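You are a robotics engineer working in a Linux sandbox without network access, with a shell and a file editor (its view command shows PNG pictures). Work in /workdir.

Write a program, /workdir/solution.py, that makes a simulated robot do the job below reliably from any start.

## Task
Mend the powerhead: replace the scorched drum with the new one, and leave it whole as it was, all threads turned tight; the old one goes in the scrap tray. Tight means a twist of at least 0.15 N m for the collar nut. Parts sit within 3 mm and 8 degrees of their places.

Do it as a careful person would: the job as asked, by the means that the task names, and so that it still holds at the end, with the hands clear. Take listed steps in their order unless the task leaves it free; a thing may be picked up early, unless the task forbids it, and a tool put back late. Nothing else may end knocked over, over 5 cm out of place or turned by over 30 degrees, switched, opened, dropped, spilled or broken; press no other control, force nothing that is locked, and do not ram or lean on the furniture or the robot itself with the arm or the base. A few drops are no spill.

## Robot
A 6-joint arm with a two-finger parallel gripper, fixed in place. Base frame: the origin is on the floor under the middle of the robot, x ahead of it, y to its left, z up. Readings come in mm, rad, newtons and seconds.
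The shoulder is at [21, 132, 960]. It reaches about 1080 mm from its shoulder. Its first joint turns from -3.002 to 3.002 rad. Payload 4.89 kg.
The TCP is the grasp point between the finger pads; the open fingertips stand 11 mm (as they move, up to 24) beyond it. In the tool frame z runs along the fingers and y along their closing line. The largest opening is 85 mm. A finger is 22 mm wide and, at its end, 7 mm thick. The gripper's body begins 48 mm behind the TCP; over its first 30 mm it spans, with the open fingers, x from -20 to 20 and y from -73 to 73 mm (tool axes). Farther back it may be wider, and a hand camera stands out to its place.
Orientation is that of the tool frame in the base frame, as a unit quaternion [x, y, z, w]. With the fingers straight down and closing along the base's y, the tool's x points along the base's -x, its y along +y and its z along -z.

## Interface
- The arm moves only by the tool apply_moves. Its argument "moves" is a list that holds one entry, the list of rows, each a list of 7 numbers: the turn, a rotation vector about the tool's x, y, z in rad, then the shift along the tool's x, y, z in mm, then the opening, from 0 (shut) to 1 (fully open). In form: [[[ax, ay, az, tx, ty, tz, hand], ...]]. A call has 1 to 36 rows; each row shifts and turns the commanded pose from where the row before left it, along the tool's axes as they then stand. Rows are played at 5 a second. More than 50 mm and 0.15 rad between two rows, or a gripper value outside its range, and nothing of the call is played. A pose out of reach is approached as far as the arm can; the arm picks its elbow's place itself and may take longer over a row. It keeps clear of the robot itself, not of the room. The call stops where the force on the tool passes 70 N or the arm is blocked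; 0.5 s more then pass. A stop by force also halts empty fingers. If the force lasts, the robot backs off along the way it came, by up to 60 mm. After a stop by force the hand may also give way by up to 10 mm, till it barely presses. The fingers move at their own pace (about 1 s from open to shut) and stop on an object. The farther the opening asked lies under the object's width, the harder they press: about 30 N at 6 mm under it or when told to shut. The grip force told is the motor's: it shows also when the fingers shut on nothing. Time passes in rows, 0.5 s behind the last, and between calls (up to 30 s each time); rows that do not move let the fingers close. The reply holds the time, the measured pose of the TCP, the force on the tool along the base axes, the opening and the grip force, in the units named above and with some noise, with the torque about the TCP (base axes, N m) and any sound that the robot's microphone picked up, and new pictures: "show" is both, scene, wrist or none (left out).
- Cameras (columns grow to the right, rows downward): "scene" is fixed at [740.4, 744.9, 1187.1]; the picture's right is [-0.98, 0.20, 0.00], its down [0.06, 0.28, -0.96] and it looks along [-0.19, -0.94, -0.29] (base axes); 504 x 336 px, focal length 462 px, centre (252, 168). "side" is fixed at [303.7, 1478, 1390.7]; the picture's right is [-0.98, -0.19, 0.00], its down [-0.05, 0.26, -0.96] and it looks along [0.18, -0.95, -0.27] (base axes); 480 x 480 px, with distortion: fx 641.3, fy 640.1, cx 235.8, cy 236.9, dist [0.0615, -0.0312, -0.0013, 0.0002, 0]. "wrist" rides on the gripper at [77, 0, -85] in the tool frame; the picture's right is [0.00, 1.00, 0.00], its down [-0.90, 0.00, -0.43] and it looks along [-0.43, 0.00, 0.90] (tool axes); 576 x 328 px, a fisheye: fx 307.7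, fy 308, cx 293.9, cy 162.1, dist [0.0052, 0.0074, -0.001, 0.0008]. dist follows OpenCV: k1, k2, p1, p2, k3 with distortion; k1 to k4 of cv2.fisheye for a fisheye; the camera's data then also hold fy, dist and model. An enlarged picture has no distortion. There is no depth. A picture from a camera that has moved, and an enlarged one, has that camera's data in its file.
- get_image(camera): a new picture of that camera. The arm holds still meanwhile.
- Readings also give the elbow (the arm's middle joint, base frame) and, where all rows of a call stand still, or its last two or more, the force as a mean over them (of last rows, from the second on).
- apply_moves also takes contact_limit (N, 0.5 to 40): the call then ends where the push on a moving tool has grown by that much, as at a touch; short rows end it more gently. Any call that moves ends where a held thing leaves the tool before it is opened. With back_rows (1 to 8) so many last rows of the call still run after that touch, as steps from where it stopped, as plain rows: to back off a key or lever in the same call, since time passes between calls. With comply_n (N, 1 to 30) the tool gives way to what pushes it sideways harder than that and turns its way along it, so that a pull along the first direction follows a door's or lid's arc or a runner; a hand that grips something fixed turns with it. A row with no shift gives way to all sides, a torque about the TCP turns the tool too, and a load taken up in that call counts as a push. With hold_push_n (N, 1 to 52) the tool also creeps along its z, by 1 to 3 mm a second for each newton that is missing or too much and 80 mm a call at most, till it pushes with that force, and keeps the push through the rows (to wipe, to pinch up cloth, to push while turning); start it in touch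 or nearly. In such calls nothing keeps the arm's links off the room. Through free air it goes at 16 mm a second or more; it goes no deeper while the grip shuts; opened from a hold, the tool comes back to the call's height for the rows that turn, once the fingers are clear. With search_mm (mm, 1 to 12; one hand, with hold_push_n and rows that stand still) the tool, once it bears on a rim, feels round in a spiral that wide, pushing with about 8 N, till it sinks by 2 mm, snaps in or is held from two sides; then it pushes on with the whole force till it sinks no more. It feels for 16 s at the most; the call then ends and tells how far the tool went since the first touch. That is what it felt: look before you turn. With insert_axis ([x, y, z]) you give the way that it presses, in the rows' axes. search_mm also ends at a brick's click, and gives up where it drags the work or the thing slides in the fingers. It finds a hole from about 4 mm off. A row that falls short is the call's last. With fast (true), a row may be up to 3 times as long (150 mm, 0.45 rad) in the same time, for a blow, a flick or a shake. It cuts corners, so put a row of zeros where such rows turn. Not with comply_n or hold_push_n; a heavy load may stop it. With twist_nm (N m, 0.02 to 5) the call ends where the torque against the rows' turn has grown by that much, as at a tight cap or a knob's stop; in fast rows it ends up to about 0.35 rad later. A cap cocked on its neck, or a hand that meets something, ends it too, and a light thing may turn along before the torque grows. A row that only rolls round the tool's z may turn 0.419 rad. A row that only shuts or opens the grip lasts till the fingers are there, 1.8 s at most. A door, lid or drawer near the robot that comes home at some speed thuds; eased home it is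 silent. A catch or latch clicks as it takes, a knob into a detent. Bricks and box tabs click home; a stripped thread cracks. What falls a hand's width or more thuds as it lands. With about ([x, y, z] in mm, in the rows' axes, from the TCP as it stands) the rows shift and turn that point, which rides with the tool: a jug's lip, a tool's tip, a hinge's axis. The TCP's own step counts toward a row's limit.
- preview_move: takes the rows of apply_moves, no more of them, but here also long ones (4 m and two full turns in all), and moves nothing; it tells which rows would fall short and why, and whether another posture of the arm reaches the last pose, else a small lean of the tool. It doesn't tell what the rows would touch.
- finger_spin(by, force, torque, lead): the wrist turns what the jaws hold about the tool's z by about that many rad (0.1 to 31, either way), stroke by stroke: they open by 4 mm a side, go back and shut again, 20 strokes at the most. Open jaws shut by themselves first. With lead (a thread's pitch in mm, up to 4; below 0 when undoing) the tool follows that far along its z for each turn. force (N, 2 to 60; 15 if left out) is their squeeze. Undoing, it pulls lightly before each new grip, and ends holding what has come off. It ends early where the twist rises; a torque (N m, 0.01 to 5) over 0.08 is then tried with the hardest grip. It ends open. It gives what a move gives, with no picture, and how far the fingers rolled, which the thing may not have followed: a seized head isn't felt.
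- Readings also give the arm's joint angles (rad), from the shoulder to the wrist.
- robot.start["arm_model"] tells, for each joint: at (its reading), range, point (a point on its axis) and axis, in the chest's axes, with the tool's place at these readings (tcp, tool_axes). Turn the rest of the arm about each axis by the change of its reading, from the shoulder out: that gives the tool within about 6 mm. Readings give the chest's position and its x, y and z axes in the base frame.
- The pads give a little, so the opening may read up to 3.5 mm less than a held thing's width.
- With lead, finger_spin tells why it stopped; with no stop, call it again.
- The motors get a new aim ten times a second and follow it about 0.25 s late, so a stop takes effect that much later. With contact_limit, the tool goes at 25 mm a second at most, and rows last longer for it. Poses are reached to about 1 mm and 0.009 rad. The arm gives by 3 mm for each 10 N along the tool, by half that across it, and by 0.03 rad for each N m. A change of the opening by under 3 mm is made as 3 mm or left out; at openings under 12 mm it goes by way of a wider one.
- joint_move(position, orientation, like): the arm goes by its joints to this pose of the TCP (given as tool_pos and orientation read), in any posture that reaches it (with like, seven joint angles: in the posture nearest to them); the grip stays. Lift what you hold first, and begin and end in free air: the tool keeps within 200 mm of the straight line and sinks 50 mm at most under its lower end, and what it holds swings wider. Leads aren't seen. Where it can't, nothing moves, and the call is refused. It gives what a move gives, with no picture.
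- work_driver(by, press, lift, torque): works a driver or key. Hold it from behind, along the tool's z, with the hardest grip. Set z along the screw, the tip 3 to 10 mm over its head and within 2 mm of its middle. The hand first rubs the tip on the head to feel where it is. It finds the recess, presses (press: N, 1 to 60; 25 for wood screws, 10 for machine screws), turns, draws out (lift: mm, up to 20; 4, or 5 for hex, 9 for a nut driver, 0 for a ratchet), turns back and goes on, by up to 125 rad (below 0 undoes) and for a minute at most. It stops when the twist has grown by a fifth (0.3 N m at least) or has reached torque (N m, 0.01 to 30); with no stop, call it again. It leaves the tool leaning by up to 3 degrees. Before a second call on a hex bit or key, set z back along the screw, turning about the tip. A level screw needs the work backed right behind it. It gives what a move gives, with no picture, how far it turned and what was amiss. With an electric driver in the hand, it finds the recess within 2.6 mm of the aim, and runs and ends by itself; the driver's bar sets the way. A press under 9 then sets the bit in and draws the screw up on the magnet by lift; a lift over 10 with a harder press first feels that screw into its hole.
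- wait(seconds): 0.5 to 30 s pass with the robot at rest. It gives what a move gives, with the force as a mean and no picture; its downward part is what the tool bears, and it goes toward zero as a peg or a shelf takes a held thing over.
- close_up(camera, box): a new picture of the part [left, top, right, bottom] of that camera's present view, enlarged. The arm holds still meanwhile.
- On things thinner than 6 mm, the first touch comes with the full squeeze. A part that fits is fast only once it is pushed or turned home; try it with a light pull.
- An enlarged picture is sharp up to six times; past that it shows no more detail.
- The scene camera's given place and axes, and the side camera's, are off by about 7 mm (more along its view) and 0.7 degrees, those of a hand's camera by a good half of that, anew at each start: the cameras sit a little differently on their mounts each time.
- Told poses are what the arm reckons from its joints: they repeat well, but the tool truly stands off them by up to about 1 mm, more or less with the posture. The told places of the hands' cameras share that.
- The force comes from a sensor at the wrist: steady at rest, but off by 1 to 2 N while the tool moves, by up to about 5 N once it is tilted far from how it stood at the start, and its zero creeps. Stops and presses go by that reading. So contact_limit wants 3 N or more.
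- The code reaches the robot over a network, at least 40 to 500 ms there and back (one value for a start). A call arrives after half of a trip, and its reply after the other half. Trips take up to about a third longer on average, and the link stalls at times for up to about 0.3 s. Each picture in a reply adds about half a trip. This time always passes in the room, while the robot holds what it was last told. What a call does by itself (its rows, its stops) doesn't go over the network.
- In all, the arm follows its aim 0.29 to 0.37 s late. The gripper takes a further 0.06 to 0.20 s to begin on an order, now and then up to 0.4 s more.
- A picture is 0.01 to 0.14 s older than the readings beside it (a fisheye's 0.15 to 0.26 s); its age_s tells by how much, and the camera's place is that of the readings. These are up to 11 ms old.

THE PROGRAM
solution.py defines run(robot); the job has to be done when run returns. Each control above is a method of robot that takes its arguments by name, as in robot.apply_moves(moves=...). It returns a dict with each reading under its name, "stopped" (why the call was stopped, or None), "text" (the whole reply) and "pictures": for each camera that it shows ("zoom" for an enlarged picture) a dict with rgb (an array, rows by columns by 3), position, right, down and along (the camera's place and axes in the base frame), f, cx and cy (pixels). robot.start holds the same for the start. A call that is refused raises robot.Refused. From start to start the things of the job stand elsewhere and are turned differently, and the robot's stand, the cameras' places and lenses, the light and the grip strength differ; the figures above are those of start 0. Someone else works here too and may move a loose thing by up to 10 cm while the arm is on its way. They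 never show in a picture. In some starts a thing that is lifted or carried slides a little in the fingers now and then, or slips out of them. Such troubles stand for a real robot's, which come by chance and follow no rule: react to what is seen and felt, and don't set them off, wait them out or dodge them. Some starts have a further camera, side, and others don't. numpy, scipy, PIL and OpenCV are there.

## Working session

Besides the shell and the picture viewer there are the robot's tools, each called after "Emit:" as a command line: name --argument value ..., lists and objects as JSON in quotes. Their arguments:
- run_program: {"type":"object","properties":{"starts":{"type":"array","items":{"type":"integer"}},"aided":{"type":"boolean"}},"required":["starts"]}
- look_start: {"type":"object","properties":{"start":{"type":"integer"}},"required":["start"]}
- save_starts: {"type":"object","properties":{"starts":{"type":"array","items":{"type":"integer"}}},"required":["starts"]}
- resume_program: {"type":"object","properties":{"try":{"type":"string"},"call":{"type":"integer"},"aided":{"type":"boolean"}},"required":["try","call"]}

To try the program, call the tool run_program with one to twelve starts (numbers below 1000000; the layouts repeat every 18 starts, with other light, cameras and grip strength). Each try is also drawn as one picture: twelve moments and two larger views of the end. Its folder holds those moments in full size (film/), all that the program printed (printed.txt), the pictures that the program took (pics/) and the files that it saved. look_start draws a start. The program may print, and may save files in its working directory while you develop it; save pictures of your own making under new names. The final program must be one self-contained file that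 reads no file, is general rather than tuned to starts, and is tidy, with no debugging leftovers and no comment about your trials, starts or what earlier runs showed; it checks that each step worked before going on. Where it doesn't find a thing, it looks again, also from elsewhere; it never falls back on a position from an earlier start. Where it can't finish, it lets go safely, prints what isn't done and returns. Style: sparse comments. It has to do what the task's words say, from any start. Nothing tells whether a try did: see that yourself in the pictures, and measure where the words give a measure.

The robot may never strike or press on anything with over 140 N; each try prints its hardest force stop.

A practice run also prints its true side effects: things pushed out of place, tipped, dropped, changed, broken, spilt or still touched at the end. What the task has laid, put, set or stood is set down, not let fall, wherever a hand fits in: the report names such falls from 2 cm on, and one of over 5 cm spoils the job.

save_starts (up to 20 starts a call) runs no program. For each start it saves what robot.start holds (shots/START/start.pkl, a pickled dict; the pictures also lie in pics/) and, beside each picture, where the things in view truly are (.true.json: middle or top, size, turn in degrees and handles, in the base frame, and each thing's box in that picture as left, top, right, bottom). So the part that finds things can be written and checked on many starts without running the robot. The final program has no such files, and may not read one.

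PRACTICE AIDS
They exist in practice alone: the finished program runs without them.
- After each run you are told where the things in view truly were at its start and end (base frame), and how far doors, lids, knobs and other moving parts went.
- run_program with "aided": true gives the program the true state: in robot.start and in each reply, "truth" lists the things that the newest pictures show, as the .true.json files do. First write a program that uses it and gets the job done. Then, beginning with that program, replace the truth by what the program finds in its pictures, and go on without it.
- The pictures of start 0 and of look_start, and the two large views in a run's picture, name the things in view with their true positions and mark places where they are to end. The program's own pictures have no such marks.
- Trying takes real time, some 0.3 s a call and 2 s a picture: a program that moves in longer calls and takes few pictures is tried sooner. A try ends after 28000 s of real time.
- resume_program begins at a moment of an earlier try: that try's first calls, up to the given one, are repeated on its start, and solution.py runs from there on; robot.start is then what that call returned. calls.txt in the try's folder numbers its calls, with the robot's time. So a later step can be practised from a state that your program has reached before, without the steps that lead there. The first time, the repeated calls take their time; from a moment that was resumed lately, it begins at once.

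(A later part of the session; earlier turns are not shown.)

```bash
cd /workdir && cat src/c_bench.py src/d_find.py
```

```text
# ---------------------------------------------------------------- the powerhead and its parts

# The powerhead's frame: u from the crankshaft towards the studs, v towards the leaflet, z above the bench.
STUDS = (77., 125.)
STUD_TOP = 144.
SHAFT_TOP = 126.3
HUB_TOP = 114.
BLOCK = (13.8, 0., 146.)
BOARD_TOP = 10.
TRAY_RIM, TRAY_FLOOR = 28., 4.
LEAFLET_SLOPE = 0.54
FRONT_EDGE = -112.
BENCH_GUESS = 720.
STATIONS = [*((u, -40, 240) for u in (-270, -120, 30, 180, 330, 480)), (120, 120, 300), (-20, 120, 300)]
THREAD = 7.6
PITCH = 1.25
TWIST_AIMED, TWIST_NEEDED = 0.28, 0.2
COLLAR_SNAP = 1.2
STEEL, SCORCHED, BRASS, RED_PAINT = (0.08, -0.13), (0., 0.25), (0.34, -0.96), (0.86, -0.1)

# Blocks: the ranges of u, v and z, and a radius by which they are widened.
POWERHEAD_BLOCKS = [
    (-900, 900, -200, 400, -30, 0, 0), (-88, 168, -73, 73, 0, 12, 0), (-50, 130, -70, 70, 0, 40, 0),
    (-58, 147, -55, 55, 0, 85, 0), (48, 82, -72, -55, 0, 72, 0), (0, 78, 55, 90, 0, 80, 0),
    (-51, -45, -46, 46, 0, 106, 0), (-51, 60, 40, 46, 0, 106, 0), (58, 141, -26, 45, 0, 106, 0),
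    (0, 0, 0, 0, 0, 100, 29), (0, 0, 0, 0, 0, SHAFT_TOP, 5), *((u, u, 0, 0, 0, STUD_TOP, 4) for u in STUDS),
    (-85, -58, -36, 36, 30, 72, 0), (-130, -130, -26, 26, 41, 59, 9), *((-130, -85, v, v, 41, 59, 9) for v in (-26, 26))]
LEAFLET_BLOCKS = [(-215, 215, LEAFLET_SLOPE * z - 3, 170, 0, z + 18, 0) for z in range(0, 270, 18)]
BOARD_BLOCKS = [(-80, 80, -50, 50, 0, BOARD_TOP, 0), (-64, -38, 3, 46, 0, 18, 0), *((u, u, -23, -23, 0, 16, 3) for u in (-50, 0))]
TRAY_BLOCKS = [(-65, 65, -55, 55, 0, TRAY_FLOOR, 0), *((u, u, -54, 54, 0, TRAY_RIM, 2) for u in (-63, 63)),
               *((-64, 64, v, v, 0, TRAY_RIM, 2) for v in (-53, 53))]

SLOTS = [oblong(2.65, 48, at=(7 * k, 0)) for k in (-1, 0, 1)]
LABEL = rim(oblong(46, 12))
VENTS = join(*map(rim, SLOTS))
NUT_FACE = join(rim(hexagon(19)), ring(8.6))
COVER_FACE = join(LABEL, VENTS + [-46.7, 0, -14, 0, 0])
COVER_WHOLE = join(COVER_FACE, rim(oblong(194, 92, at=(32.2, 0)), -14))
SHAFT_END = join(ring(7.4), ring(10, -1.3))
TRAY = join(rim(oblong(130, 110)), rim(oblong(124, 104)))
BOARD = rim(oblong(160, 100))


class Frame:
    def __init__(self, origin, yaw):
        self.origin, self.yaw = origin, yaw

    def at(self, u, v, z=0.):
        return self.origin + turn(self.yaw) @ [u, v, z]

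    def local(self, points):
        return (points - self.origin) @ turn(self.yaw)


class Obstacles:
    """Groups of blocks, each in a frame of its own."""

    def __init__(self, groups):
        self.groups = [(frame, np.array(blocks, float).T) for frame, blocks in groups]
        self.bottoms, self.tops = (np.concatenate([b[k] + frame.origin[2] for frame, b in self.groups]) for k in (4, 5))

    def beside(self, points):
        """Level distance from each point to each block, below zero inside."""
        distances = []
        for frame, (u0, u1, v0, v1, _, _, radius) in self.groups:
            u, v = frame.local(points).T[:2, :, None]
            du, dv = np.maximum(u0 - u, u - u1), np.maximum(v0 - v, v - v1)
            distances.append(np.hypot(du.clip(0), dv.clip(0)) + np.maximum(du, dv).clip(max=0) - radius)
        return np.hstack(distances)

    def gaps(self, points):
        z = points[:, 2:]
        return np.hypot(self.beside(points).clip(0), z - np.clip(z, self.bottoms, self.tops)).min(1)

    def floors(self, points, margin=0.):
        return np.where(self.beside(points) <= margin, self.tops, self.tops[0]).max(1)

    def sunk(self, points, depth):
        """The share of the points that lie that deep inside a block."""
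        z = points[:, 2:]
        return ((self.beside(points) < -1.5) & (z < self.tops - depth) & (z > self.bottoms + 2)).any(1).mean()

    def flat(self, place, radius):
        return self.floors(place[None], radius)[0] == self.floors(place[None], -radius / 2)[0]

    def overhang(self, points):
        return ((self.beside(points) < 4) & (self.bottoms > points[:, 2].max())).any()

    def support(self, place, radius):
        """Height of what a thing of that radius would lie on."""
        return np.median(self.floors(place + 0.8 * radius * heading(fan(0, 2.5, 1))))


@dataclass(eq=False)
class Part:
    name: str
    outline: np.ndarray
    shape: Shape
    width: float            # between the fingers
    depth: float            # how far below its top the fingertips go
    seat: float             # height of its top when fitted
    period: float = 0.      # turn after which it looks the same; 0 if round
    reversible: bool = False
    ahead: float = 0.       # from its top's middle to where it is gripped
    wall: float = 0.        # radius of a wall that can be gripped from the open side
    tint: tuple = STEEL
    home: np.ndarray = None
    pos: np.ndarray = None  # its top's middle, as last seen
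    axes: np.ndarray = None
    lost: bool = False

    def __post_init__(self):
        self.height = -self.shape.cloud[:, 2].min()
        self.radius = np.hypot(*self.outline[:, :2].T).max()
        radii = np.hypot(*self.shape.cloud[:, :2].T)
        widest = self.shape.cloud[radii > 0.75 * radii.max(), 2]
        self.girth, self.band = 2 * radii.max(), np.linspace(widest.max(), widest.min(), 12)

    @property
    def yaw(self):
        return np.arctan2(self.axes[1, 0], self.axes[0, 0])

    @property
    def upright(self):
        return self.axes[2, 2] > np.cos(0.03)

    def put(self, pos, yaw):
        self.pos, self.axes = np.array(pos), turn(yaw)

    def middle(self):
        return self.pos + self.axes @ self.shape.middle

    def cloud(self):
        return self.pos + self.shape.cloud @ self.axes.T

    def grip_point(self):
        return self.pos + self.axes @ [self.ahead, 0, tip_length(self.width) - self.depth]

    def grip_turns(self):
        """The tool's yaws, from the part's own, at which the fingers meet it squarely."""
        return np.array([0, np.pi]) if self.ahead else np.pi / 2 + np.arange(0, 6.2, self.period or SIXTH / 2)

    def blocks(self):
        """A frame, and blocks in it that enclose the part."""
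        if not self.upright:
            cloud = self.cloud() - self.pos
            return Frame(self.pos, 0.), [(*np.ravel([cloud.min(0), cloud.max(0)], 'F'), 0)]
        return Frame(self.pos, self.yaw), [
            (*corners[:, 0].take([1, 0]), *corners[:, 1].take([2, 0]), bottom, top, 0) if len(corners) == 4
            else (0, 0, 0, 0, bottom, top, np.hypot(*corners[0])) for corners, top, bottom in self.shape.solid]

    def attitudes(self):
        """The ways in which it may have come to lie."""
        if self.ahead:
            step, most, spins = 0.14, 0.8, fan(self.yaw, 0.55, 0.14)
        else:
            step, most = np.pi / 12, np.pi / 2 if self.reversible else np.pi
            spins = np.arange(0, self.period + 0.01, SIXTH / 3)[:3]
        return [Rot.from_rotvec(tilt * hinge).as_matrix() @ turn(spin) for tilt in np.arange(0, most + 0.01, step)
                for hinge in heading(np.linspace(0, 2 * np.pi, max(round(6 * np.sin(tilt) / step), 1), endpoint=False))
                for spin in spins]


def make_nut():
    shape = Shape([(hexagon(19), 0, -11.5), (circle(24), -11.5, -13)], [(circle(8.6), 1, -14)])
    return Part('collar nut', join(NUT_FACE, ring(24, -11.5, True)), shape, 19, 10, 145, SIXTH)


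def make_cover():
    steps = [(oblong(length, width, at=(32.2, 0)), top, bottom)
             for length, width, top, bottom in ((194, 92, -14, -17), (170, 89, -17, -30), (150, 40, -30, -40))]
    shape = Shape([(oblong(52, 26), 0, -14), *steps], [(oblong(46, 12), 1, -9)])
    return Part('clutch cover', COVER_FACE, shape, 26, 12, BLOCK[2], 2 * np.pi, ahead=14, tint=RED_PAINT)


def make_collar():
    shape = Shape([(circle(18), 0, -11)], [(circle(11), 1, -12)])
    return Part('retaining collar', join(ring(18), ring(11), ring(18, -11, True)), shape, 18, 6.2, 128, reversible=True)


def make_washer():
    shape = Shape([(circle(30), 0, -5.5)], [(circle(27), 1, -3.5), (circle(11), 1, -7)])
    return Part('cup washer', join(ring(29.7), ring(27), ring(11, -3.5)), shape, 30, 4.8, 120.4, tint=BRASS)


def make_sprocket():
    shape = Shape([(circle(36), 0, -9)], [(hexagon(21.8), 1, -10)])
    return Part('rim sprocket', join(ring(36), rim(hexagon(21.8))), shape, 36, 8, 113, SIXTH, reversible=True)


def make_drum(name, tint):
    shape = Shape([(hexagon(21), 0, -10), (circle(68), -10, -27.5)], [(circle(16.8), 1, -28), (circle(62), -13, -28)])
    outline = join(rim(hexagon(20.9)), ring(16.9), ring(68, -10)[::3])
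    return Part(name, outline, shape, 21, 9.2, HUB_TOP, SIXTH, wall=32.5, tint=tint)


# ---------------------------------------------------------------- finding things

class Workplace:
    """Knows where things are, looks for them, and takes the hand among them."""

    def __init__(self, robot):
        self.robot = robot
        self.arm = Arm(robot)
        self.frame = self.board = self.tray = self.leaflet = self.shaft = self.studs = None
        self.nuts = [make_nut(), make_nut()]
        self.cover, self.collar, self.washer, self.sprocket = make_cover(), make_collar(), make_washer(), make_sprocket()
        self.old_drum, self.new_drum = make_drum('scorched drum', SCORCHED), make_drum('new drum', STEEL)
        self.parts = [*self.nuts, self.cover, self.collar, self.washer, self.sprocket, self.old_drum, self.new_drum]
        self.held = None
        self.grasp = self.grasp_axes = self.grasp_width = None
        self.earlier = {station: [] for station in STATIONS}

    @property
    def front(self):
        """The tool's yaw with the camera on the side away from the leaflet."""
        return self.frame.yaw - np.pi / 2

    def z(self, height):
        return self.frame.origin[2] + height

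    def known(self, but=None):
        return [part for part in self.parts if part.pos is not None and not part.lost and part not in (but, self.held)]

    def obstacles(self, but=None):
        groups = [(self.frame, POWERHEAD_BLOCKS), (self.board, BOARD_BLOCKS), (self.tray, TRAY_BLOCKS), (self.leaflet, LEAFLET_BLOCKS)]
        groups += [part.blocks() for part in self.known(but)]
        return Obstacles([group for group in groups if group[0]])

    def check_grip(self):
        if self.held and abs(self.arm.width - self.grasp_width) > 4.5:
            raise Slipped(f'the {self.held.name} is not in the fingers')

    def load(self):
        """Points on the held part, in the tool's axes."""
        return self.grasp + self.held.shape.cloud @ self.grasp_axes.T if self.held else np.zeros((0, 3))

    def safe_heights(self, poses):
        things = self.obstacles()
        cloud = join(hand_cloud(self.arm.opening, self.arm.width), self.load())
        margin = 12 if self.held and self.held is not self.cover else 20
        clouds = [cloud @ tool_axes(pose[3], pose[4:]).T for pose in poses]
        return np.array([(things.floors(pose[:3] + c, 14) - c[:, 2]).max() + margin for pose, c in zip(poses, clouds)])

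    def travel(self, pos, yaw, lean=NO_LEAN):
        """Go over whatever is in the way; a part is carried no higher than that needs."""
        arm = self.arm
        goal = np.array([*pos, yaw, *lean])
        stride = 25 if self.held else 40
        count = int(max(apart(arm.aim, pos) / stride, np.linalg.norm(goal[3:] - arm.aim[3:]) / 0.13))
        way = np.linspace(arm.aim, goal, count + 2) if count else np.zeros((0, 7))
        if count:
            need = maximum_filter1d(self.safe_heights(way), 3)
            floor = slice(None, None, count + 1 if self.held else 1)
            need[floor] = np.maximum(need, way[:, 2])[floor]
            way[:, 2] = np.minimum(np.maximum.accumulate(need), np.maximum.accumulate(need[::-1])[::-1])
        arm.follow([*way, goal], step=35 if self.held else 45, rest=2)
        self.check_grip()

    def viewpoint(self, pos):
        pos = self.arm.within_reach(pos)
        return self.arm.within_reach(level(pos, max(pos[2], *self.safe_heights([np.array([*pos, self.front, *NO_LEAN])]))))

    # ---- the powerhead

    def places_to_try(self):
        middle = level(self.arm.shoulder, BENCH_GUESS + 100)
        pics = self.robot.start['pictures']
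        patches = [biggest_patch(View(pics[name]), red, middle, 1100, 0.2) for name in ('scene', 'wrist', 'side') if name in pics]
        places = [place for place, area in patches if area > 6000]
        return places + [middle + turn(a) @ [650, 0, 0] for a in (0, -0.7, 0.7, -1.4, 1.4, -2.1, 2.1)]

    def find_powerhead(self):
        arm = self.arm
        height = max(arm.pos[2], BENCH_GUESS + 340)
        for place in self.places_to_try():
            for _ in range(2):
                away = level(place - arm.shoulder, 0)
                distance = np.linalg.norm(away)
                stand = arm.shoulder + away * np.clip(distance - 40, 420, 780) / distance
                arm.move(level(stand, height), np.pi + np.arctan2(away[1], away[0]), rest=2)
                view = arm.picture()
                middle, area = biggest_patch(view, red, level(place, BENCH_GUESS + 132), 350, 0.5)
                if area < 8000:
                    break
                fit = best(match(view, COVER_WHOLE, along_sight(view, middle, BENCH_GUESS + BLOCK[2] + dz), 70, 0.6,
                                 fan(0, np.pi, 0.05)) for dz in (-30, 0, 30))
                fit = best(match(view, COVER_WHOLE, along_sight(view, fit.pos, fit.pos[2] + dz), 4, 1.5,
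                                 fan(fit.yaw, 0.04, 0.01)) for dz in range(-20, 21, 4))
                show('overview', fit)  #DBG
                if fit.score > 0.4:
                    yaw = nearest(fit.yaw, arm.yaw + np.pi / 2)
                    self.frame = Frame(fit.pos - turn(yaw) @ BLOCK, yaw)
                    return
                place = middle
        raise Trouble('the powerhead was not found')

    def feel_height(self):
        arm, block = self.arm, self.frame.at(*BLOCK)
        arm.opening = 17.
        arm.move(level(block, arm.pos[2]), self.front)
        arm.move(block + UP * 50)
        if not arm.move(block - UP * 5, step=4, touch=4):
            raise Trouble('the cover was not felt')
        arm.shift(UP * 3)
        arm.shift(-UP * 6, step=1, touch=3)
        self.frame.origin[2] = arm.pos[2] - tip_length(arm.width) - BLOCK[2]

    def calibrate(self):
        """Find the error of the camera's mount, and the nuts, from views all round the cover."""
        arm, frame = self.arm, self.frame
        outlines = [LABEL, VENTS, NUT_FACE, NUT_FACE]
        marks = np.array([frame.at(*BLOCK), frame.at(-32.9, 0, 132)] + [frame.at(u, 0, 145) for u in STUDS])
        yaws = [frame.yaw] * 4
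        pics = []
        arm.shift(UP * 26)
        arm.opening = FULL_OPEN
        for u, z, quarters, radius in ((0, 196, 0, 60), (45, 196, -1, 70), (45, 280, 0, 105), (45, 196, 1, 70), (100, 196, 0, 55)):
            arm.move(frame.at(u, 0, z), self.front + quarters * np.pi / 2, rest=2)
            pics.append(arm.close_up(frame.at(u, 0, 140), radius).pic)

        def sharpness(mount):
            view = View(pics[0], mount)
            return sum(match(view, outlines[k], marks[k], 14, 3, fan(frame.yaw, 0.02, 0.01)).score for k in (0, 1))

        mount = max((np.array([0, 0, d, 0, 0, 0.]) for d in range(-15, 16, 3)), key=sharpness)
        for span in (14, 3, 1.5):
            sightings = []
            for pic in pics:
                view = View(pic, mount)
                for k, outline in enumerate(outlines):
                    if view.shows(marks[k] + outline[:, :3] @ turn(frame.yaw).T):
                        slack = SIXTH / 2 if k > 1 and span > 2 else 0.02
                        fit = measure(view, outline, marks[k], span, yaws[k], slack)
                        if fit.score > 0.45:
                            sightings.append((pic, k, view.pixel(fit.pos), fit))

            def misses(x):
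                points = marks + np.column_stack([x[6:].reshape(-1, 2), np.zeros(4)])
                errors = [(View(pic, x[:6]).pixel(points[k]) - pixel) * np.linalg.norm(points[k] - pic['position'])
                          / pic['f'] / 0.1 for pic, k, pixel, _ in sightings]
                return np.concatenate([*errors, x[:3] / 4, x[3:6] / 0.008])

            if len(sightings) < 7 or len({k for _, k, _, _ in sightings}) < 4:
                raise Trouble('the cover and its nuts could not be made out')
            solved = least_squares(misses, np.append(mount, np.zeros(8)), loss='soft_l1', x_scale='jac')
            mount = solved.x[:6]
            marks[:, :2] += solved.x[6:].reshape(-1, 2)
            yaws = [best(s[3] for s in sightings if s[1] == k).yaw for k in range(4)]
            note('calib', mount[:3], np.degrees(mount[3:]), len(sightings), 'rms', np.sqrt(np.mean(solved.fun[:-6] ** 2)) * 0.1, np.array([s[3].score for s in sightings]))  #DBG
        if np.median(np.abs(solved.fun)) > 2.5 or abs(apart(marks[2], marks[3]) - 48) > 1.5:
            raise Trouble('the views of the cover do not agree')
        arm.mount = mount
        line = marks[3] - marks[1]
        yaw = nearest(np.arctan2(line[1], line[0]), frame.yaw)
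        self.frame = Frame(level(marks[2:].mean(0) - turn(yaw) @ [np.mean(STUDS), 0, 0], frame.origin[2]), yaw)
        DBG['frame'] = self.frame  #DBG
        note('frame', self.frame.origin, np.degrees(yaw), [loc(m) for m in marks])  #DBG
        pickle.dump((self.frame.origin, yaw, mount, marks), open('calib.pkl', 'wb'))  #DBG
        self.studs = marks[2:]
        self.shaft = self.frame.at(0, 0)
        for nut, place, nut_yaw in zip(self.nuts, self.studs, yaws[2:]):
            nut.put(place, nut_yaw)
        self.cover.put(marks[0], yaw)
        for part in (self.collar, self.washer, self.sprocket, self.old_drum):
            part.put(self.frame.at(0, 0, part.seat), yaw)

    def measure_shaft(self):
        top = level(self.shaft, self.z(SHAFT_TOP))
        self.arm.opening = 50.
        for height in (45, 60, 35):
            self.travel(top + UP * height, self.front)
            fit = measure(self.arm.close_up(top, 16), SHAFT_END, top, 3, res=9)
            show('shaft', fit)  #DBG
            if fit.score > 0.4:
                self.shaft = fit.pos
                return
        raise Trouble('the crankshaft was not made out')

    # ---- the bench

    def look_from(self, station):
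        if not self.held:
            self.arm.opening = FULL_OPEN
        self.travel(self.arm.within_reach(self.frame.at(*station)), self.front)
        return self.arm.picture()

    def survey(self, stations):
        """Keep pictures of the bench, to tell later where something has come to lie."""
        for station in stations:
            self.earlier[station].append(self.look_from(station))

    def find_board(self):
        fit = best(measure(self.earlier[station][0], BOARD, self.frame.at(290, 0, BOARD_TOP), 110, self.frame.yaw, 0.6, 2)
                   for station in STATIONS[3:5])
        show('board', fit)  #DBG
        if fit.score > 0.4:
            self.board = Frame(level(fit.pos, self.z(0)), fit.yaw)

    def find_leaflet(self):
        """Seek the pose in which the margin of its panel is whitest against what lies round it."""
        def border(out):
            return np.array([(u, -1.5 * out, 0) for u in range(-195, 196, 30)]
                            + [(side * (210 + out), LEAFLET_SLOPE * z, z) for side in (-1, 1) for z in range(10, 100, 15)])

        places = np.array([self.frame.at(u, v) for u in range(-120, 220, 7) for v in range(70, 250, 6)])
        fits = []
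        for yaw in fan(self.frame.yaw, 0.45, 0.03):
            contrast = 0
            for station in STATIONS[:5]:
                inner, outer = (self.earlier[station][0].colours(places[:, None] + border(out) @ turn(yaw).T).min(-1) for out in (-5, 5))
                contrast += (inner - outer > 70).mean(1) / 5
            fits.append(Fit(places[contrast.argmax()], yaw, contrast.max()))
        fit = best(fits)
        show('leaflet', fit, 'clutch leaflet')  #DBG
        if fit.score > 0.2:
            self.leaflet = Frame(fit.pos, fit.yaw)

    def upright_match(self, part, view, station):
        return match(view, part.outline, self.frame.at(station[0], 0, part.height), 110, 1.5, fan(0, part.period / 2, 0.12))

    def find_new_drum(self):
        drum = self.new_drum
        fit = best(self.upright_match(drum, self.earlier[station][0], station) for station in STATIONS[:6])
        show('new drum', fit)  #DBG
        drum.put(fit.pos, fit.yaw)
        drum.lost = fit.score < 0.35

    def sight_tray(self, view):
        around = level(self.tray.origin if self.tray else view.pos, self.z(TRAY_RIM))
        middle, area = biggest_patch(view, green, around, 220, 0.5)
        if area < 2500:
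            return False
        fit = best(measure(view, TRAY, middle, 45, self.frame.yaw + k * np.pi / 4, np.pi / 8, 2) for k in (-1, 0, 1, 2))
        show(f'tray {area}', fit, 'scrap tray')  #DBG
        if fit.score > 0.3:
            self.tray = Frame(level(fit.pos, self.z(0)), fit.yaw)
        return fit.score > 0.3

    def find_tray(self):
        if not any(self.sight_tray(self.look_from(station)) for station in STATIONS):
            raise Trouble('the scrap tray was not found')

    def see(self, part, span, slack=SIXTH / 2):
        view = self.arm.close_up(part.pos, part.radius + span + 6)
        return measure(view, part.outline, part.pos, span, part.yaw, min(slack, part.period / 2))

    def leads(self, part):
        """Places where the part may lie, the likeliest first."""
        things, middle, rise = self.obstacles(part), part.middle(), part.shape.size / 2
        last = level(middle, min(middle[2], things.support(middle, part.radius) + rise))
        yield last
        for station in sorted(STATIONS, key=lambda station: apart(self.frame.at(*station), last)):
            view = self.look_from(station)
            spots = changes(self.earlier[station], view, self.frame.at(station[0], station[1] + 40), part.radius, part.tint)
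            note('changes', DBG['shots'], station, [loc(p)[:2].round().tolist() for p in spots], DBG['shares'], true(part.name))  #DBG
            for spot in spots[:6]:
                ray = np.linspace(view.pos, spot, 150)
                yield along_sight(view, spot, ray[np.argmax(things.gaps(ray) < 1), 2] + rise)
            fit = self.upright_match(part, view, station)
            if fit.score > 0.4:
                part.put(fit.pos, fit.yaw)
                yield part.middle()

    def views_of(self, place, size, things):
        """Close views from three sides from which little hides the place."""
        arm = self.arm
        u, v, z = self.frame.local(place)
        arm.opening = FULL_OPEN
        stands = [self.viewpoint(self.frame.at(u + du, v + dv, z + 40 + min(size, 90)))
                  for du, dv in ((-65, 50), (0, -30), (65, 50), (-75, 85), (75, 85), (0, 20), (0, 90))]

        def hidden(stand):
            eye = stand + tool_axes(self.front) @ arm.lens_pos
            return sum(things.gaps(np.linspace(place + 8 * UP + aside, eye, 40)[3:]).min() == 0
                       for aside in 0.3 * size * heading(fan(0, 2.5, 1.25)))

        views = []
        for stand in sorted(stands, key=hidden)[:3]:
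            self.travel(stand, self.front)
            views.append(arm.close_up(place, size))
        return views

    def inspect(self, part, place):
        """Score, middle and axes of the part's likeliest pose at about that place."""
        things, shape = self.obstacles(part), part.shape
        span = 30 + shape.size / 4
        views = self.views_of(place, shape.size + span, things)
        score, middle, axes = locate(views, shape, place, span, part.attitudes(), things)
        colour = np.mean([tinted(view.colours(middle + shape.inside @ axes.T), part.tint) for view in views])
        note('inspect', part.name, DBG['shots'], 'at', loc(place), f's={score:.2f} c={colour:.2f}', loc(middle), 'tilt', round(np.degrees(np.arccos(axes[2, 2]))), true(part.name))  #DBG
        twin = any(other.name == part.name and np.linalg.norm(other.middle() - middle) < 10 for other in self.known(part))
        return 0. if colour < 0.25 or twin else score, middle, axes

    def adopt(self, part, middle, axes):
        things, shape = self.obstacles(part), part.shape
        if part.reversible and axes[2, 2] < 0:
            axes = axes * [1, -1, -1]
        part.pos, part.axes, part.lost = middle - axes @ shape.middle, axes, False
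        resting = things.support(middle, part.radius) + part.height
        if axes[2, 2] > np.cos(0.2 if things.flat(middle, part.radius) else 0.03 + 0.9 / shape.size):
            part.put(level(part.pos, resting) if abs(part.pos[2] - resting) < 2.5 else part.pos, part.yaw)

    def search(self, part):
        """Follow the leads until the part is plainly seen, or else settle for the best sighting."""
        tried, sightings = [], []
        for place in self.leads(part):
            while all(np.linalg.norm(place - other) > 18 for other in tried):
                score, middle, axes = self.inspect(part, place)
                if score > (0.65 if apart(middle, place) < 20 else 0.95):
                    return self.adopt(part, middle, axes)
                tried.append(place)
                sightings.append((score, middle, axes))
                if score > 0.3:
                    place = middle
        score, middle, axes = max(sightings, key=lambda sighting: sighting[0])
        if score < 0.35:
            raise Trouble(f'the {part.name} was not found')
        self.adopt(part, middle, axes)
```

```bash
cd /workdir && cat src/e_handle.py src/dbg.py src/z_drill.txt
```

```text
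# ---------------------------------------------------------------- handling parts

MOST_LEAN = np.radians(61)
SET_LEAN = np.radians(45)


@dataclass
class Grip:
    cost: float
    tcp: np.ndarray
    axes: np.ndarray
    width: float
    slant: float = 0.  # of the fingers to the part's axis, about their closing line


def jaws_for(width):
    """The least opening with which to come down round that width."""
    return min(1.1 * width + 5, FULL_OPEN)


def slanted(axes, angle):
    return axes @ Rot.from_rotvec([0, angle, 0]).as_matrix()


def righting(part, slant):
    """The tilt with which a part can be set down from a grip at that slant, and the hand's lean then."""
    topples = np.arctan2(part.girth, part.height) - 0.05 * part.height ** 0.5
    tilt = 0. if abs(slant) < SET_LEAN + topples else np.pi / 2 if abs(slant) < SET_LEAN + 1.6 else np.pi
    return tilt, np.clip(slant - np.copysign(tilt, slant), -SET_LEAN, SET_LEAN)


def square_grips(part):
    for spin, (up, slant) in product(part.grip_turns(), ((0, 0), (0.4, 0), (0.4, 0.25), (0.4, -0.25))):
        axes = slanted(part.axes @ tool_axes(spin), slant)
        tips = part.pos + part.axes @ [part.ahead, 0, (up - 1) * part.depth]
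        yield Grip(up + 2 * abs(slant) - 9, tips - tip_length(part.width) * axes[:, 2], axes, part.width, slant)


def round_grips(part):
    """Grips across the widest step of a round part, or on its wall, at any slant."""
    tip, band = tip_length(part.girth), part.pos + part.band[:, None] * part.axes[:, 2]
    uphill = np.arctan2(part.axes[2, 1], part.axes[2, 0])
    for spin, slant in product(fan(uphill, np.pi, SIXTH / 4)[1:], fan(0, np.pi, np.pi / 12)[1:]):
        axes = slanted(part.axes @ tool_axes(spin), slant)
        if -axes[2, 2] < np.cos(MOST_LEAN):
            continue
        tilt, later = righting(part, slant)
        cost = 6 * tilt + np.arccos(min(-axes[2, 2], 1)) + 2 * abs(slant - later) * (tilt == 0) + abs(later) + 3 * abs(axes[2, 1])
        for past, aside in product((10, 7, 4, 2, 0, -2), (0, -4, 4, -8, 8)):
            tcp = band.mean(0) + axes @ [aside, 0, past - tip]
            x, _, z = ((band - tcp) @ axes).T
            covered = ((abs(x) < 10) & (z < tip - 1)).mean() * np.ptp(part.band)
            if covered >= min(3, np.ptp(part.band)):
                yield Grip(cost - 0.3 * min(covered, 9) + 0.05 * abs(aside), tcp, axes, part.girth, slant)
        if part.wall and abs(slant) > 2.8:
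            for side in (-1, 1):
                yield Grip(cost - 4, band.mean(0) + axes @ [0, side * part.wall, 1 - tip_length(5)], axes, 5., slant)


class Handler(Workplace):
    """Picks parts up, however they lie, and sets them down."""

    def usual_yaw(self, part):
        return self.frame.yaw if part is self.cover else self.front

    def pose_for(self, tcp, axes):
        yaw, lean = yaw_and_lean(axes)
        return np.array([*tcp, nearest(yaw, np.mean(self.arm.yaw_limits(tcp))), *lean])

    def has_room(self, things, tcp, axes, width, gap=0.6):
        """Whether the hand can come down on tcp along its fingers and shut there on that width."""
        pose = self.pose_for(tcp, axes)
        low, high = self.arm.yaw_limits(tcp)
        ways = [-back * axes[:, 2] + up * UP for back, up in ((0, 0), (12, 0), (26, 0), (45, 0), (45, 30), (45, 60))]
        cloud = tcp + hand_cloud(width, jaws_for(width)) @ axes.T
        spare = np.linalg.norm(pose[4:])
        return (low + spare < pose[3] < high - spare and all(things.gaps(cloud + way).min() > gap for way in ways)
                and all(self.arm.reaches(tcp + way, pose[4:]) for way in ways[::3]))

    def plain_yaw(self, part):
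        """The yaw at which the part can be gripped from straight above, if any."""
        if part.upright:
            things, usual = self.obstacles(part), self.usual_yaw(part)
            for yaw in sorted(nearest(part.yaw + part.grip_turns(), usual), key=lambda yaw: abs(yaw - usual)):
                if self.has_room(things, part.grip_point() + UP, tool_axes(yaw), part.width):
                    return self.pose_for(part.pos, tool_axes(yaw))[3]
        return None

    def spot(self, part):
        """Hover over the part and measure where it lies; gives the yaw to grip it with, or None."""
        for _ in range(3):
            yaw = self.plain_yaw(part)
            if yaw is None:
                break
            self.arm.opening = part.width + 20
            self.travel(level(part.grip_point(), part.pos[2] + 50), yaw)
            fit = self.see(part, 10)
            show('spot ' + part.name, fit, part.name)  #DBG
            if fit.score < 0.45:
                break
            moved = apart(fit.pos, part.pos)
            part.put(fit.pos, fit.yaw)
            if moved < 4:
                return self.plain_yaw(part)
        return None

    def shut_on(self, part, width, under=3.5):
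        arm = self.arm
        arm.fingers(0)
        if -under < arm.width - width < 1.5:
            self.hold(part)
        return self.held is part

    def hold(self, part):
        self.held, self.grasp_width = part, self.arm.width
        self.grasp = (part.pos - self.arm.pos) @ self.arm.axes
        self.grasp_axes = self.arm.axes.T @ part.axes
        note('hold', self.grasp, self.arm.width)  #DBG

    def carried(self):
        """The held part, with its pose brought up to date."""
        part = self.held
        part.pos, part.axes = self.arm.pos + self.arm.axes @ self.grasp, self.arm.axes @ self.grasp_axes
        return part

    def withdraw(self, width):
        arm = self.arm
        self.held = None
        arm.fingers(width + 12)
        arm.shift(-28 * arm.axes[:, 2], rest=2)

    def grip(self, part, yaw):
        arm, target = self.arm, part.grip_point()
        arm.opening = part.width + 12
        arm.move(level(target, part.pos[2] + 29), yaw)
        if not arm.move(target + UP * 0.8, step=4, touch=5):
            arm.settle(target, 0.45)
            if self.shut_on(part, part.width):
                fit = self.see(part, 3, 0.1)
                show('gripped ' + part.name, fit, part.name)  #DBG
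                if fit.score > 0.4:
                    part.put(fit.pos, fit.yaw)
                    self.hold(part)
                return True
        self.withdraw(part.width)
        return False

    def take(self, part):
        """End with the part upright in the fingers."""
        failed = []
        for _ in range(12):
            if self.held is part:
                return
            sought = part.lost
            if sought:
                self.search(part)
            yaw = self.spot(part)
            if yaw is not None:
                part.lost = not self.grip(part, yaw)
            elif sought:
                self.rescue(part, failed)
            else:
                part.lost = True
        raise Trouble(f'the {part.name} could not be picked up')

    def lift_out(self):
        """Draw the held part off its shaft or stud, or from under the handle."""
        arm, part, things = self.arm, self.carried(), self.obstacles()
        cloud = part.cloud()
        body = join(cloud, arm.pos + hand_cloud(arm.width) @ arm.axes.T) + 5 * UP
        shifts = [far * way for far in range(0, 130, 6) for way in heading(fan(0, 2.6, np.pi / 6))]
        shifts = [shift for shift in shifts if not things.overhang(cloud + shift)]
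        aside = next((s for s in shifts if all(things.gaps(body + k * s).all() for k in (0.25, 0.5, 0.75, 1)) or not s.any()), shifts[0])
        rise = max(things.floors(cloud + aside, part.radius).max() + 5 - cloud[:, 2].min(), 5)
        for way in ([4 * UP, aside] if aside.any() else []) + [rise * UP]:
            if arm.shift(way, step=5, touch=32 if part is self.collar else 12):
                raise Retry(f'the {part.name} is caught on something')

    def resting_tcp(self, place, axes):
        """Where the TCP is when the held part rests with its middle over place."""
        load = self.load() @ axes.T
        middle = axes @ (self.grasp + self.grasp_axes @ self.held.shape.middle)
        lowest = min(load[:, 2].min(), (hand_cloud(self.arm.width) @ axes.T)[:, 2].min())
        return place - level(middle, lowest)

    def touch_down(self, place, yaw, lean=NO_LEAN):
        arm, part = self.arm, self.held
        goal = self.resting_tcp(place, tool_axes(yaw, lean))
        self.travel(goal + UP * (20 if part is self.cover else 12), yaw, lean)
        if not any(arm.move(goal - UP * depth, step=2.5, touch=4) for depth in (5, 16)):
            raise Retry(f'there is nothing under the {part.name}')
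        note('set down', part.name, 'off by', round(arm.pos[2] - goal[2], 1))  #DBG
        self.carried()

    def let_go(self, place):
        part = self.held
        if part.axes[2, 2] > 0.9:
            part.put(level(part.pos, place[2] + part.height), part.yaw)
        else:
            part.lost = True
        self.withdraw(self.arm.width)

    def set_down(self, place, yaw, lean=NO_LEAN):
        self.touch_down(place, yaw, lean)
        self.let_go(place)

    def clear_place(self, part, tilt, lean):
        """A bare spot, and a pose for the hand in which it can set the part down there, with room to take it again."""
        arm, things, size = self.arm, self.obstacles(), part.shape.size
        places = [self.frame.at(u, v) for u in range(-320, 600, 20) for v in range(-60, 61, 20) if v - size > FRONT_EDGE + 30]
        side = np.sign(self.frame.local(arm.pos)[0] + 30)
        for place in sorted(places, key=lambda p: apart(p, arm.pos) + 500 * (side * self.frame.local(p)[0] < 0)):
            place[2] = things.support(place, size)
            if place[2] > self.z(BOARD_TOP + 1) or not things.flat(place, size + 12):
                continue
            for yaw in self.usual_yaw(part) + np.array([0, 2, -2, 1, -1, 3, -3]) * np.pi / 4:
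                axes = slanted(tool_axes(yaw), lean)
                later = [slanted(tool_axes(yaw), angle) for angle in ((SET_LEAN, -SET_LEAN) if tilt else (0,))]
                width = part.girth if tilt else part.width
                if (self.has_room(things, self.resting_tcp(place + 5 * UP, axes), axes, arm.width, 3)
                        and all(self.has_room(things, place + 13 * UP - tip_length(width) * a[:, 2], a, width, 3) for a in later)):
                    return place, self.pose_for(place, axes)
        raise Trouble(f'there is no room to turn the {part.name} over')

    def turn_up(self, slant):
        """Set the held part down as near upright as the grip allows. On its edge, grip it from the other side and go on."""
        arm, part = self.arm, self.held
        tilt, lean = righting(part, slant)
        place, pose = self.clear_place(part, tilt, lean)
        note('turn up', round(np.degrees(tilt)), round(np.degrees(lean)), loc(place), np.degrees(pose[3:]))  #DBG
        self.touch_down(place, pose[3], pose[4:])
        if tilt == np.pi / 2:
            axis = part.axes[:, 2]
            mirrored = arm.pos - 2 * axis * (axis @ (arm.pos - part.pos) - part.band.mean())
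            self.held = None
            arm.fingers(part.girth + 6)
            arm.follow([np.array([*mirrored, pose[3], *-pose[4:]])], rest=2)
            if not self.shut_on(part, part.girth, 6.5):
                raise Retry(f'the {part.name} has toppled')
            self.lift_out()
            self.touch_down(place, pose[3], pose[4:])
        self.let_go(place)

    def best_grip(self, part, failed):
        things = self.obstacles(part)
        outward = tool_axes(self.usual_yaw(part))[:, 0]
        grips = [grip for grip in (*square_grips(part), *(() if part is self.cover else round_grips(part)))
                 if -grip.axes[2, 2] > np.cos(MOST_LEAN)
                 and not any(np.linalg.norm(grip.tcp - g.tcp) < 12 and np.abs(grip.axes - g.axes).max() < 0.3 for g in failed)]
        grips.sort(key=lambda grip: grip.cost - 0.2 * grip.axes[:, 0] @ outward)
        grips = list(islice((grip for grip in grips if self.has_room(things, grip.tcp, grip.axes, grip.width)), 40))
        return min(grips, key=lambda grip: grip.cost - self.has_room(things, grip.tcp, grip.axes, grip.width, 2.2), default=None)

    def nudge(self, part):
        """Drag a part that cannot be gripped, under the shut fingertips, to where there is more room."""
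        arm, things, cloud = self.arm, self.obstacles(part), part.cloud()
        tcp = level(part.middle(), cloud[:, 2].max() + tip_length(0))
        shifts = [shift for shift in 20 * heading(fan(0, 2.9, np.pi / 12))
                  if things.gaps(cloud + shift + 2 * UP).all() and things.support(tcp + shift, part.radius) > cloud[:, 2].min() - 14]
        shifts.sort(key=lambda shift: -things.gaps((tcp + shift)[None])[0])
        for shift, yaw in product(shifts, fan(self.front, np.pi / 2, np.pi / 8)):
            if all(self.has_room(things, tcp + k * shift, tool_axes(yaw), 0) for k in (0, 0.5, 1)):
                arm.opening = 0.
                self.travel(tcp + 25 * UP, yaw)
                arm.move(tcp - 6 * UP, step=2, touch=4)
                arm.shift(-1.5 * UP)
                note('nudge', loc(tcp), loc(tcp + shift), arm.force)  #DBG
                arm.shift(shift, step=3, touch=15)
                arm.shift(25 * UP)
                break
        part.lost = True

    def rescue(self, part, failed):
        """Bring a part that lies askew or out of the way to a bare spot."""
        arm, grip = self.arm, self.best_grip(part, failed)
        if grip is None:
            note('no grip', part.name)  #DBG
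            return self.nudge(part)
        pose, fingers = self.pose_for(grip.tcp, grip.axes), grip.axes[:, 2]
        note('rescue', part.name, 'slant', round(np.degrees(grip.slant)), 'w', round(grip.width), 'cost', round(grip.cost, 1), loc(grip.tcp), np.degrees(pose[3:]))  #DBG
        arm.opening = jaws_for(grip.width)
        self.travel(grip.tcp - 45 * fingers, pose[3], pose[4:])
        if not arm.move(grip.tcp - 3 * fingers, step=4, touch=5):
            arm.settle(within=0.5)
            arm.move(grip.tcp, step=1, touch=4)
        try:
            if np.linalg.norm(arm.pos - grip.tcp) > 4 or not self.shut_on(part, grip.width, min(6.5, 0.6 * grip.width)):
                raise Retry(f'the {part.name} was missed')
            self.lift_out()
            self.turn_up(grip.slant)
        except Retry as trouble:
            note('RESCUE FAILED', trouble, arm.width)  #DBG
            failed.append(grip)
            if self.held:
                self.carried()
            part.lost = True
            self.withdraw(grip.width)

    def again(self, part, step):
        """Do a step with the part, and begin it anew from where the part then is if it goes wrong."""
        for attempt in range(8):
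            try:
                return step()
            except Retry as trouble:
                note('RETRY', part.name, trouble, loc(self.arm.pos))  #DBG
                if attempt == 7:
                    raise
                if self.held and isinstance(trouble, Slipped):
                    self.carried().lost = True
                    self.held = None


import pickle, sys, json  #DBG
DROPS = 0  #DBG
ONLY = ''  #DBG
DRILL = 0  #DBG
DBG = dict(frame=None, n=0, shots=0, truth=None, fire=False, left=0)  #DBG
np.set_printoptions(suppress=True, precision=2, linewidth=200)  #DBG
def note(*a):  #DBG
    with open('log.txt', 'a') as f: print(*a, file=f)  #DBG
def loc(p):  #DBG
    F = DBG['frame']  #DBG
    return np.round(p[:3] if F is None else F.local(np.array(p[:3])), 1)  #DBG
def trace(arm, n, options, last):  #DBG
    r = arm.reply  #DBG
    if DBG['fire'] and last:  #DBG
        DBG['fire'] = False; arm.stopped = 'FORCED: left the tool'; arm.opening = 0.  #DBG
    extra = {k: v for k, v in r.items() if k not in ('time_s','tool_pos','orientation','ft_force','torque','gripper_width','grip_force','joint angles','elbow','chest position','chest axes','text','pictures','truth','stopped','arm_model','mean force') and not k.startswith(('joints allow','stopped in'))}  #DBG
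    fr = sys._getframe(2); names = []  #DBG
    while fr and len(names) < 2:  #DBG
        if fr.f_code.co_name not in ('follow', 'move', 'shift', '<genexpr>'): names.append(fr.f_code.co_name)  #DBG
        fr = fr.f_back  #DBG
    note(f"  [{r['time_s']:.0f}] {'<'.join(names)} n={n} {list(options.values()) or ''} p={loc(arm.pos)} d={np.round(loc(arm.aim) - loc(arm.pos), 1)} yaw={np.degrees(arm.yaw):.0f} f={arm.force} tz={arm.torque[2]} w={arm.width} {arm.stopped[:48]} {extra or ''}")  #DBG
def note_truth(reply, arm):  #DBG
    DBG['shots'] += 1  #DBG
    DBG['truth'] = reply.get('truth')  #DBG
    with open('cams.txt', 'a') as f: print(json.dumps([DBG['shots'], list(reply['pictures']), list(arm.pos + arm.axes @ arm.lens_pos), DBG['truth'], list(arm.pos), arm.axes.tolist(), [list(map(float, p[k])) for p in reply['pictures'].values() for k in ('position', 'right', 'down', 'along')], 'wrist' in reply['pictures']]), file=f)  #DBG
def true(name):  #DBG
    return ' '.join(f"T{loc(np.array(t['centre']))} y{t['yaw']:.0f} t{t['tilt']} z{t['foot_top_z']}" for t in DBG['truth'] or [] if t['name'] == name and 'centre' in t)  #DBG
def show(tag, fit, name=''):  #DBG
    note(f"{tag} #{DBG['shots']}: {loc(fit.pos)} yaw={np.degrees(fit.yaw):.1f} s={fit.score:.2f} {true(name)}")  #DBG
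def plan_drops(robot):  #DBG
    DBG['rng'] = np.random.default_rng(int(abs(robot.start['pictures']['wrist']['rgb'].astype(int).sum())))  #DBG
    DBG['left'] = DROPS  #DBG
def sabotage(arm, rows):  #DBG
    job = DBG.get('job')  #DBG
    if DBG['left'] and job.held and len(rows) > 7 and ONLY in job.held.name and not any(sys._getframe(k).f_code.co_name in ('rescue', 'turn_up') for k in (2, 3, 4, 5)) and DBG['rng'].random() < (1 if DRILL else 0.75 if ONLY else 0.45):  #DBG
        k = int(DBG['rng'].integers(1, len(rows) - 2))  #DBG
        DBG['left'] -= 1; DBG['fire'] = True  #DBG
        return rows[:k] + [row[:6] + [min(job.held.width + 25, 85)] for row in rows[k:k + 4]]  #DBG
    return rows  #DBG


def run(robot):
    """practice: drop each part on its way out and back, and recover"""
    job = Job(robot)
    DBG['job'] = job; plan_drops(robot)
    job.get_ready()
    at = job.frame.at
    for part in (job.nuts[1], job.nuts[0], job.cover, job.collar, job.washer, job.sprocket):
        seat = part.pos.copy()
        rounds = 1 if part is job.cover else DRILL
        try:
            for k in range(rounds):
                note('===== drill', part.name, k)
                DBG['left'] = 0
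                job.again(part, lambda: job.pick(part))
                def step():
                    job.pick(part)
                    if k % 2 and DBG['left']:
                        job.bring_over(seat, 144 if part in job.nuts else SHAFT_TOP, job.usual_yaw(part))
                    job.set_down(part.home, job.usual_yaw(part))
                if k and not k % 2:
                    job.again(part, lambda: (job.pick(part), job.bring_over(seat, 144 if part in job.nuts else SHAFT_TOP, job.usual_yaw(part))))
                DBG['left'] = 1; DBG['always'] = True
                job.again(part, step)
                note('RECOVERED')
        except Trouble as trouble:
            note('STOP', trouble)
            if job.held: job.withdraw(job.arm.width)
            if part is job.cover or part in job.nuts and job.frame.local(part.pos)[2] > 120: break
        DBG['left'] = 0
        if part is job.cover:
            job.survey(STATIONS[5:0:-1] + STATIONS[:5:-1])
    job.stand_clear()
```

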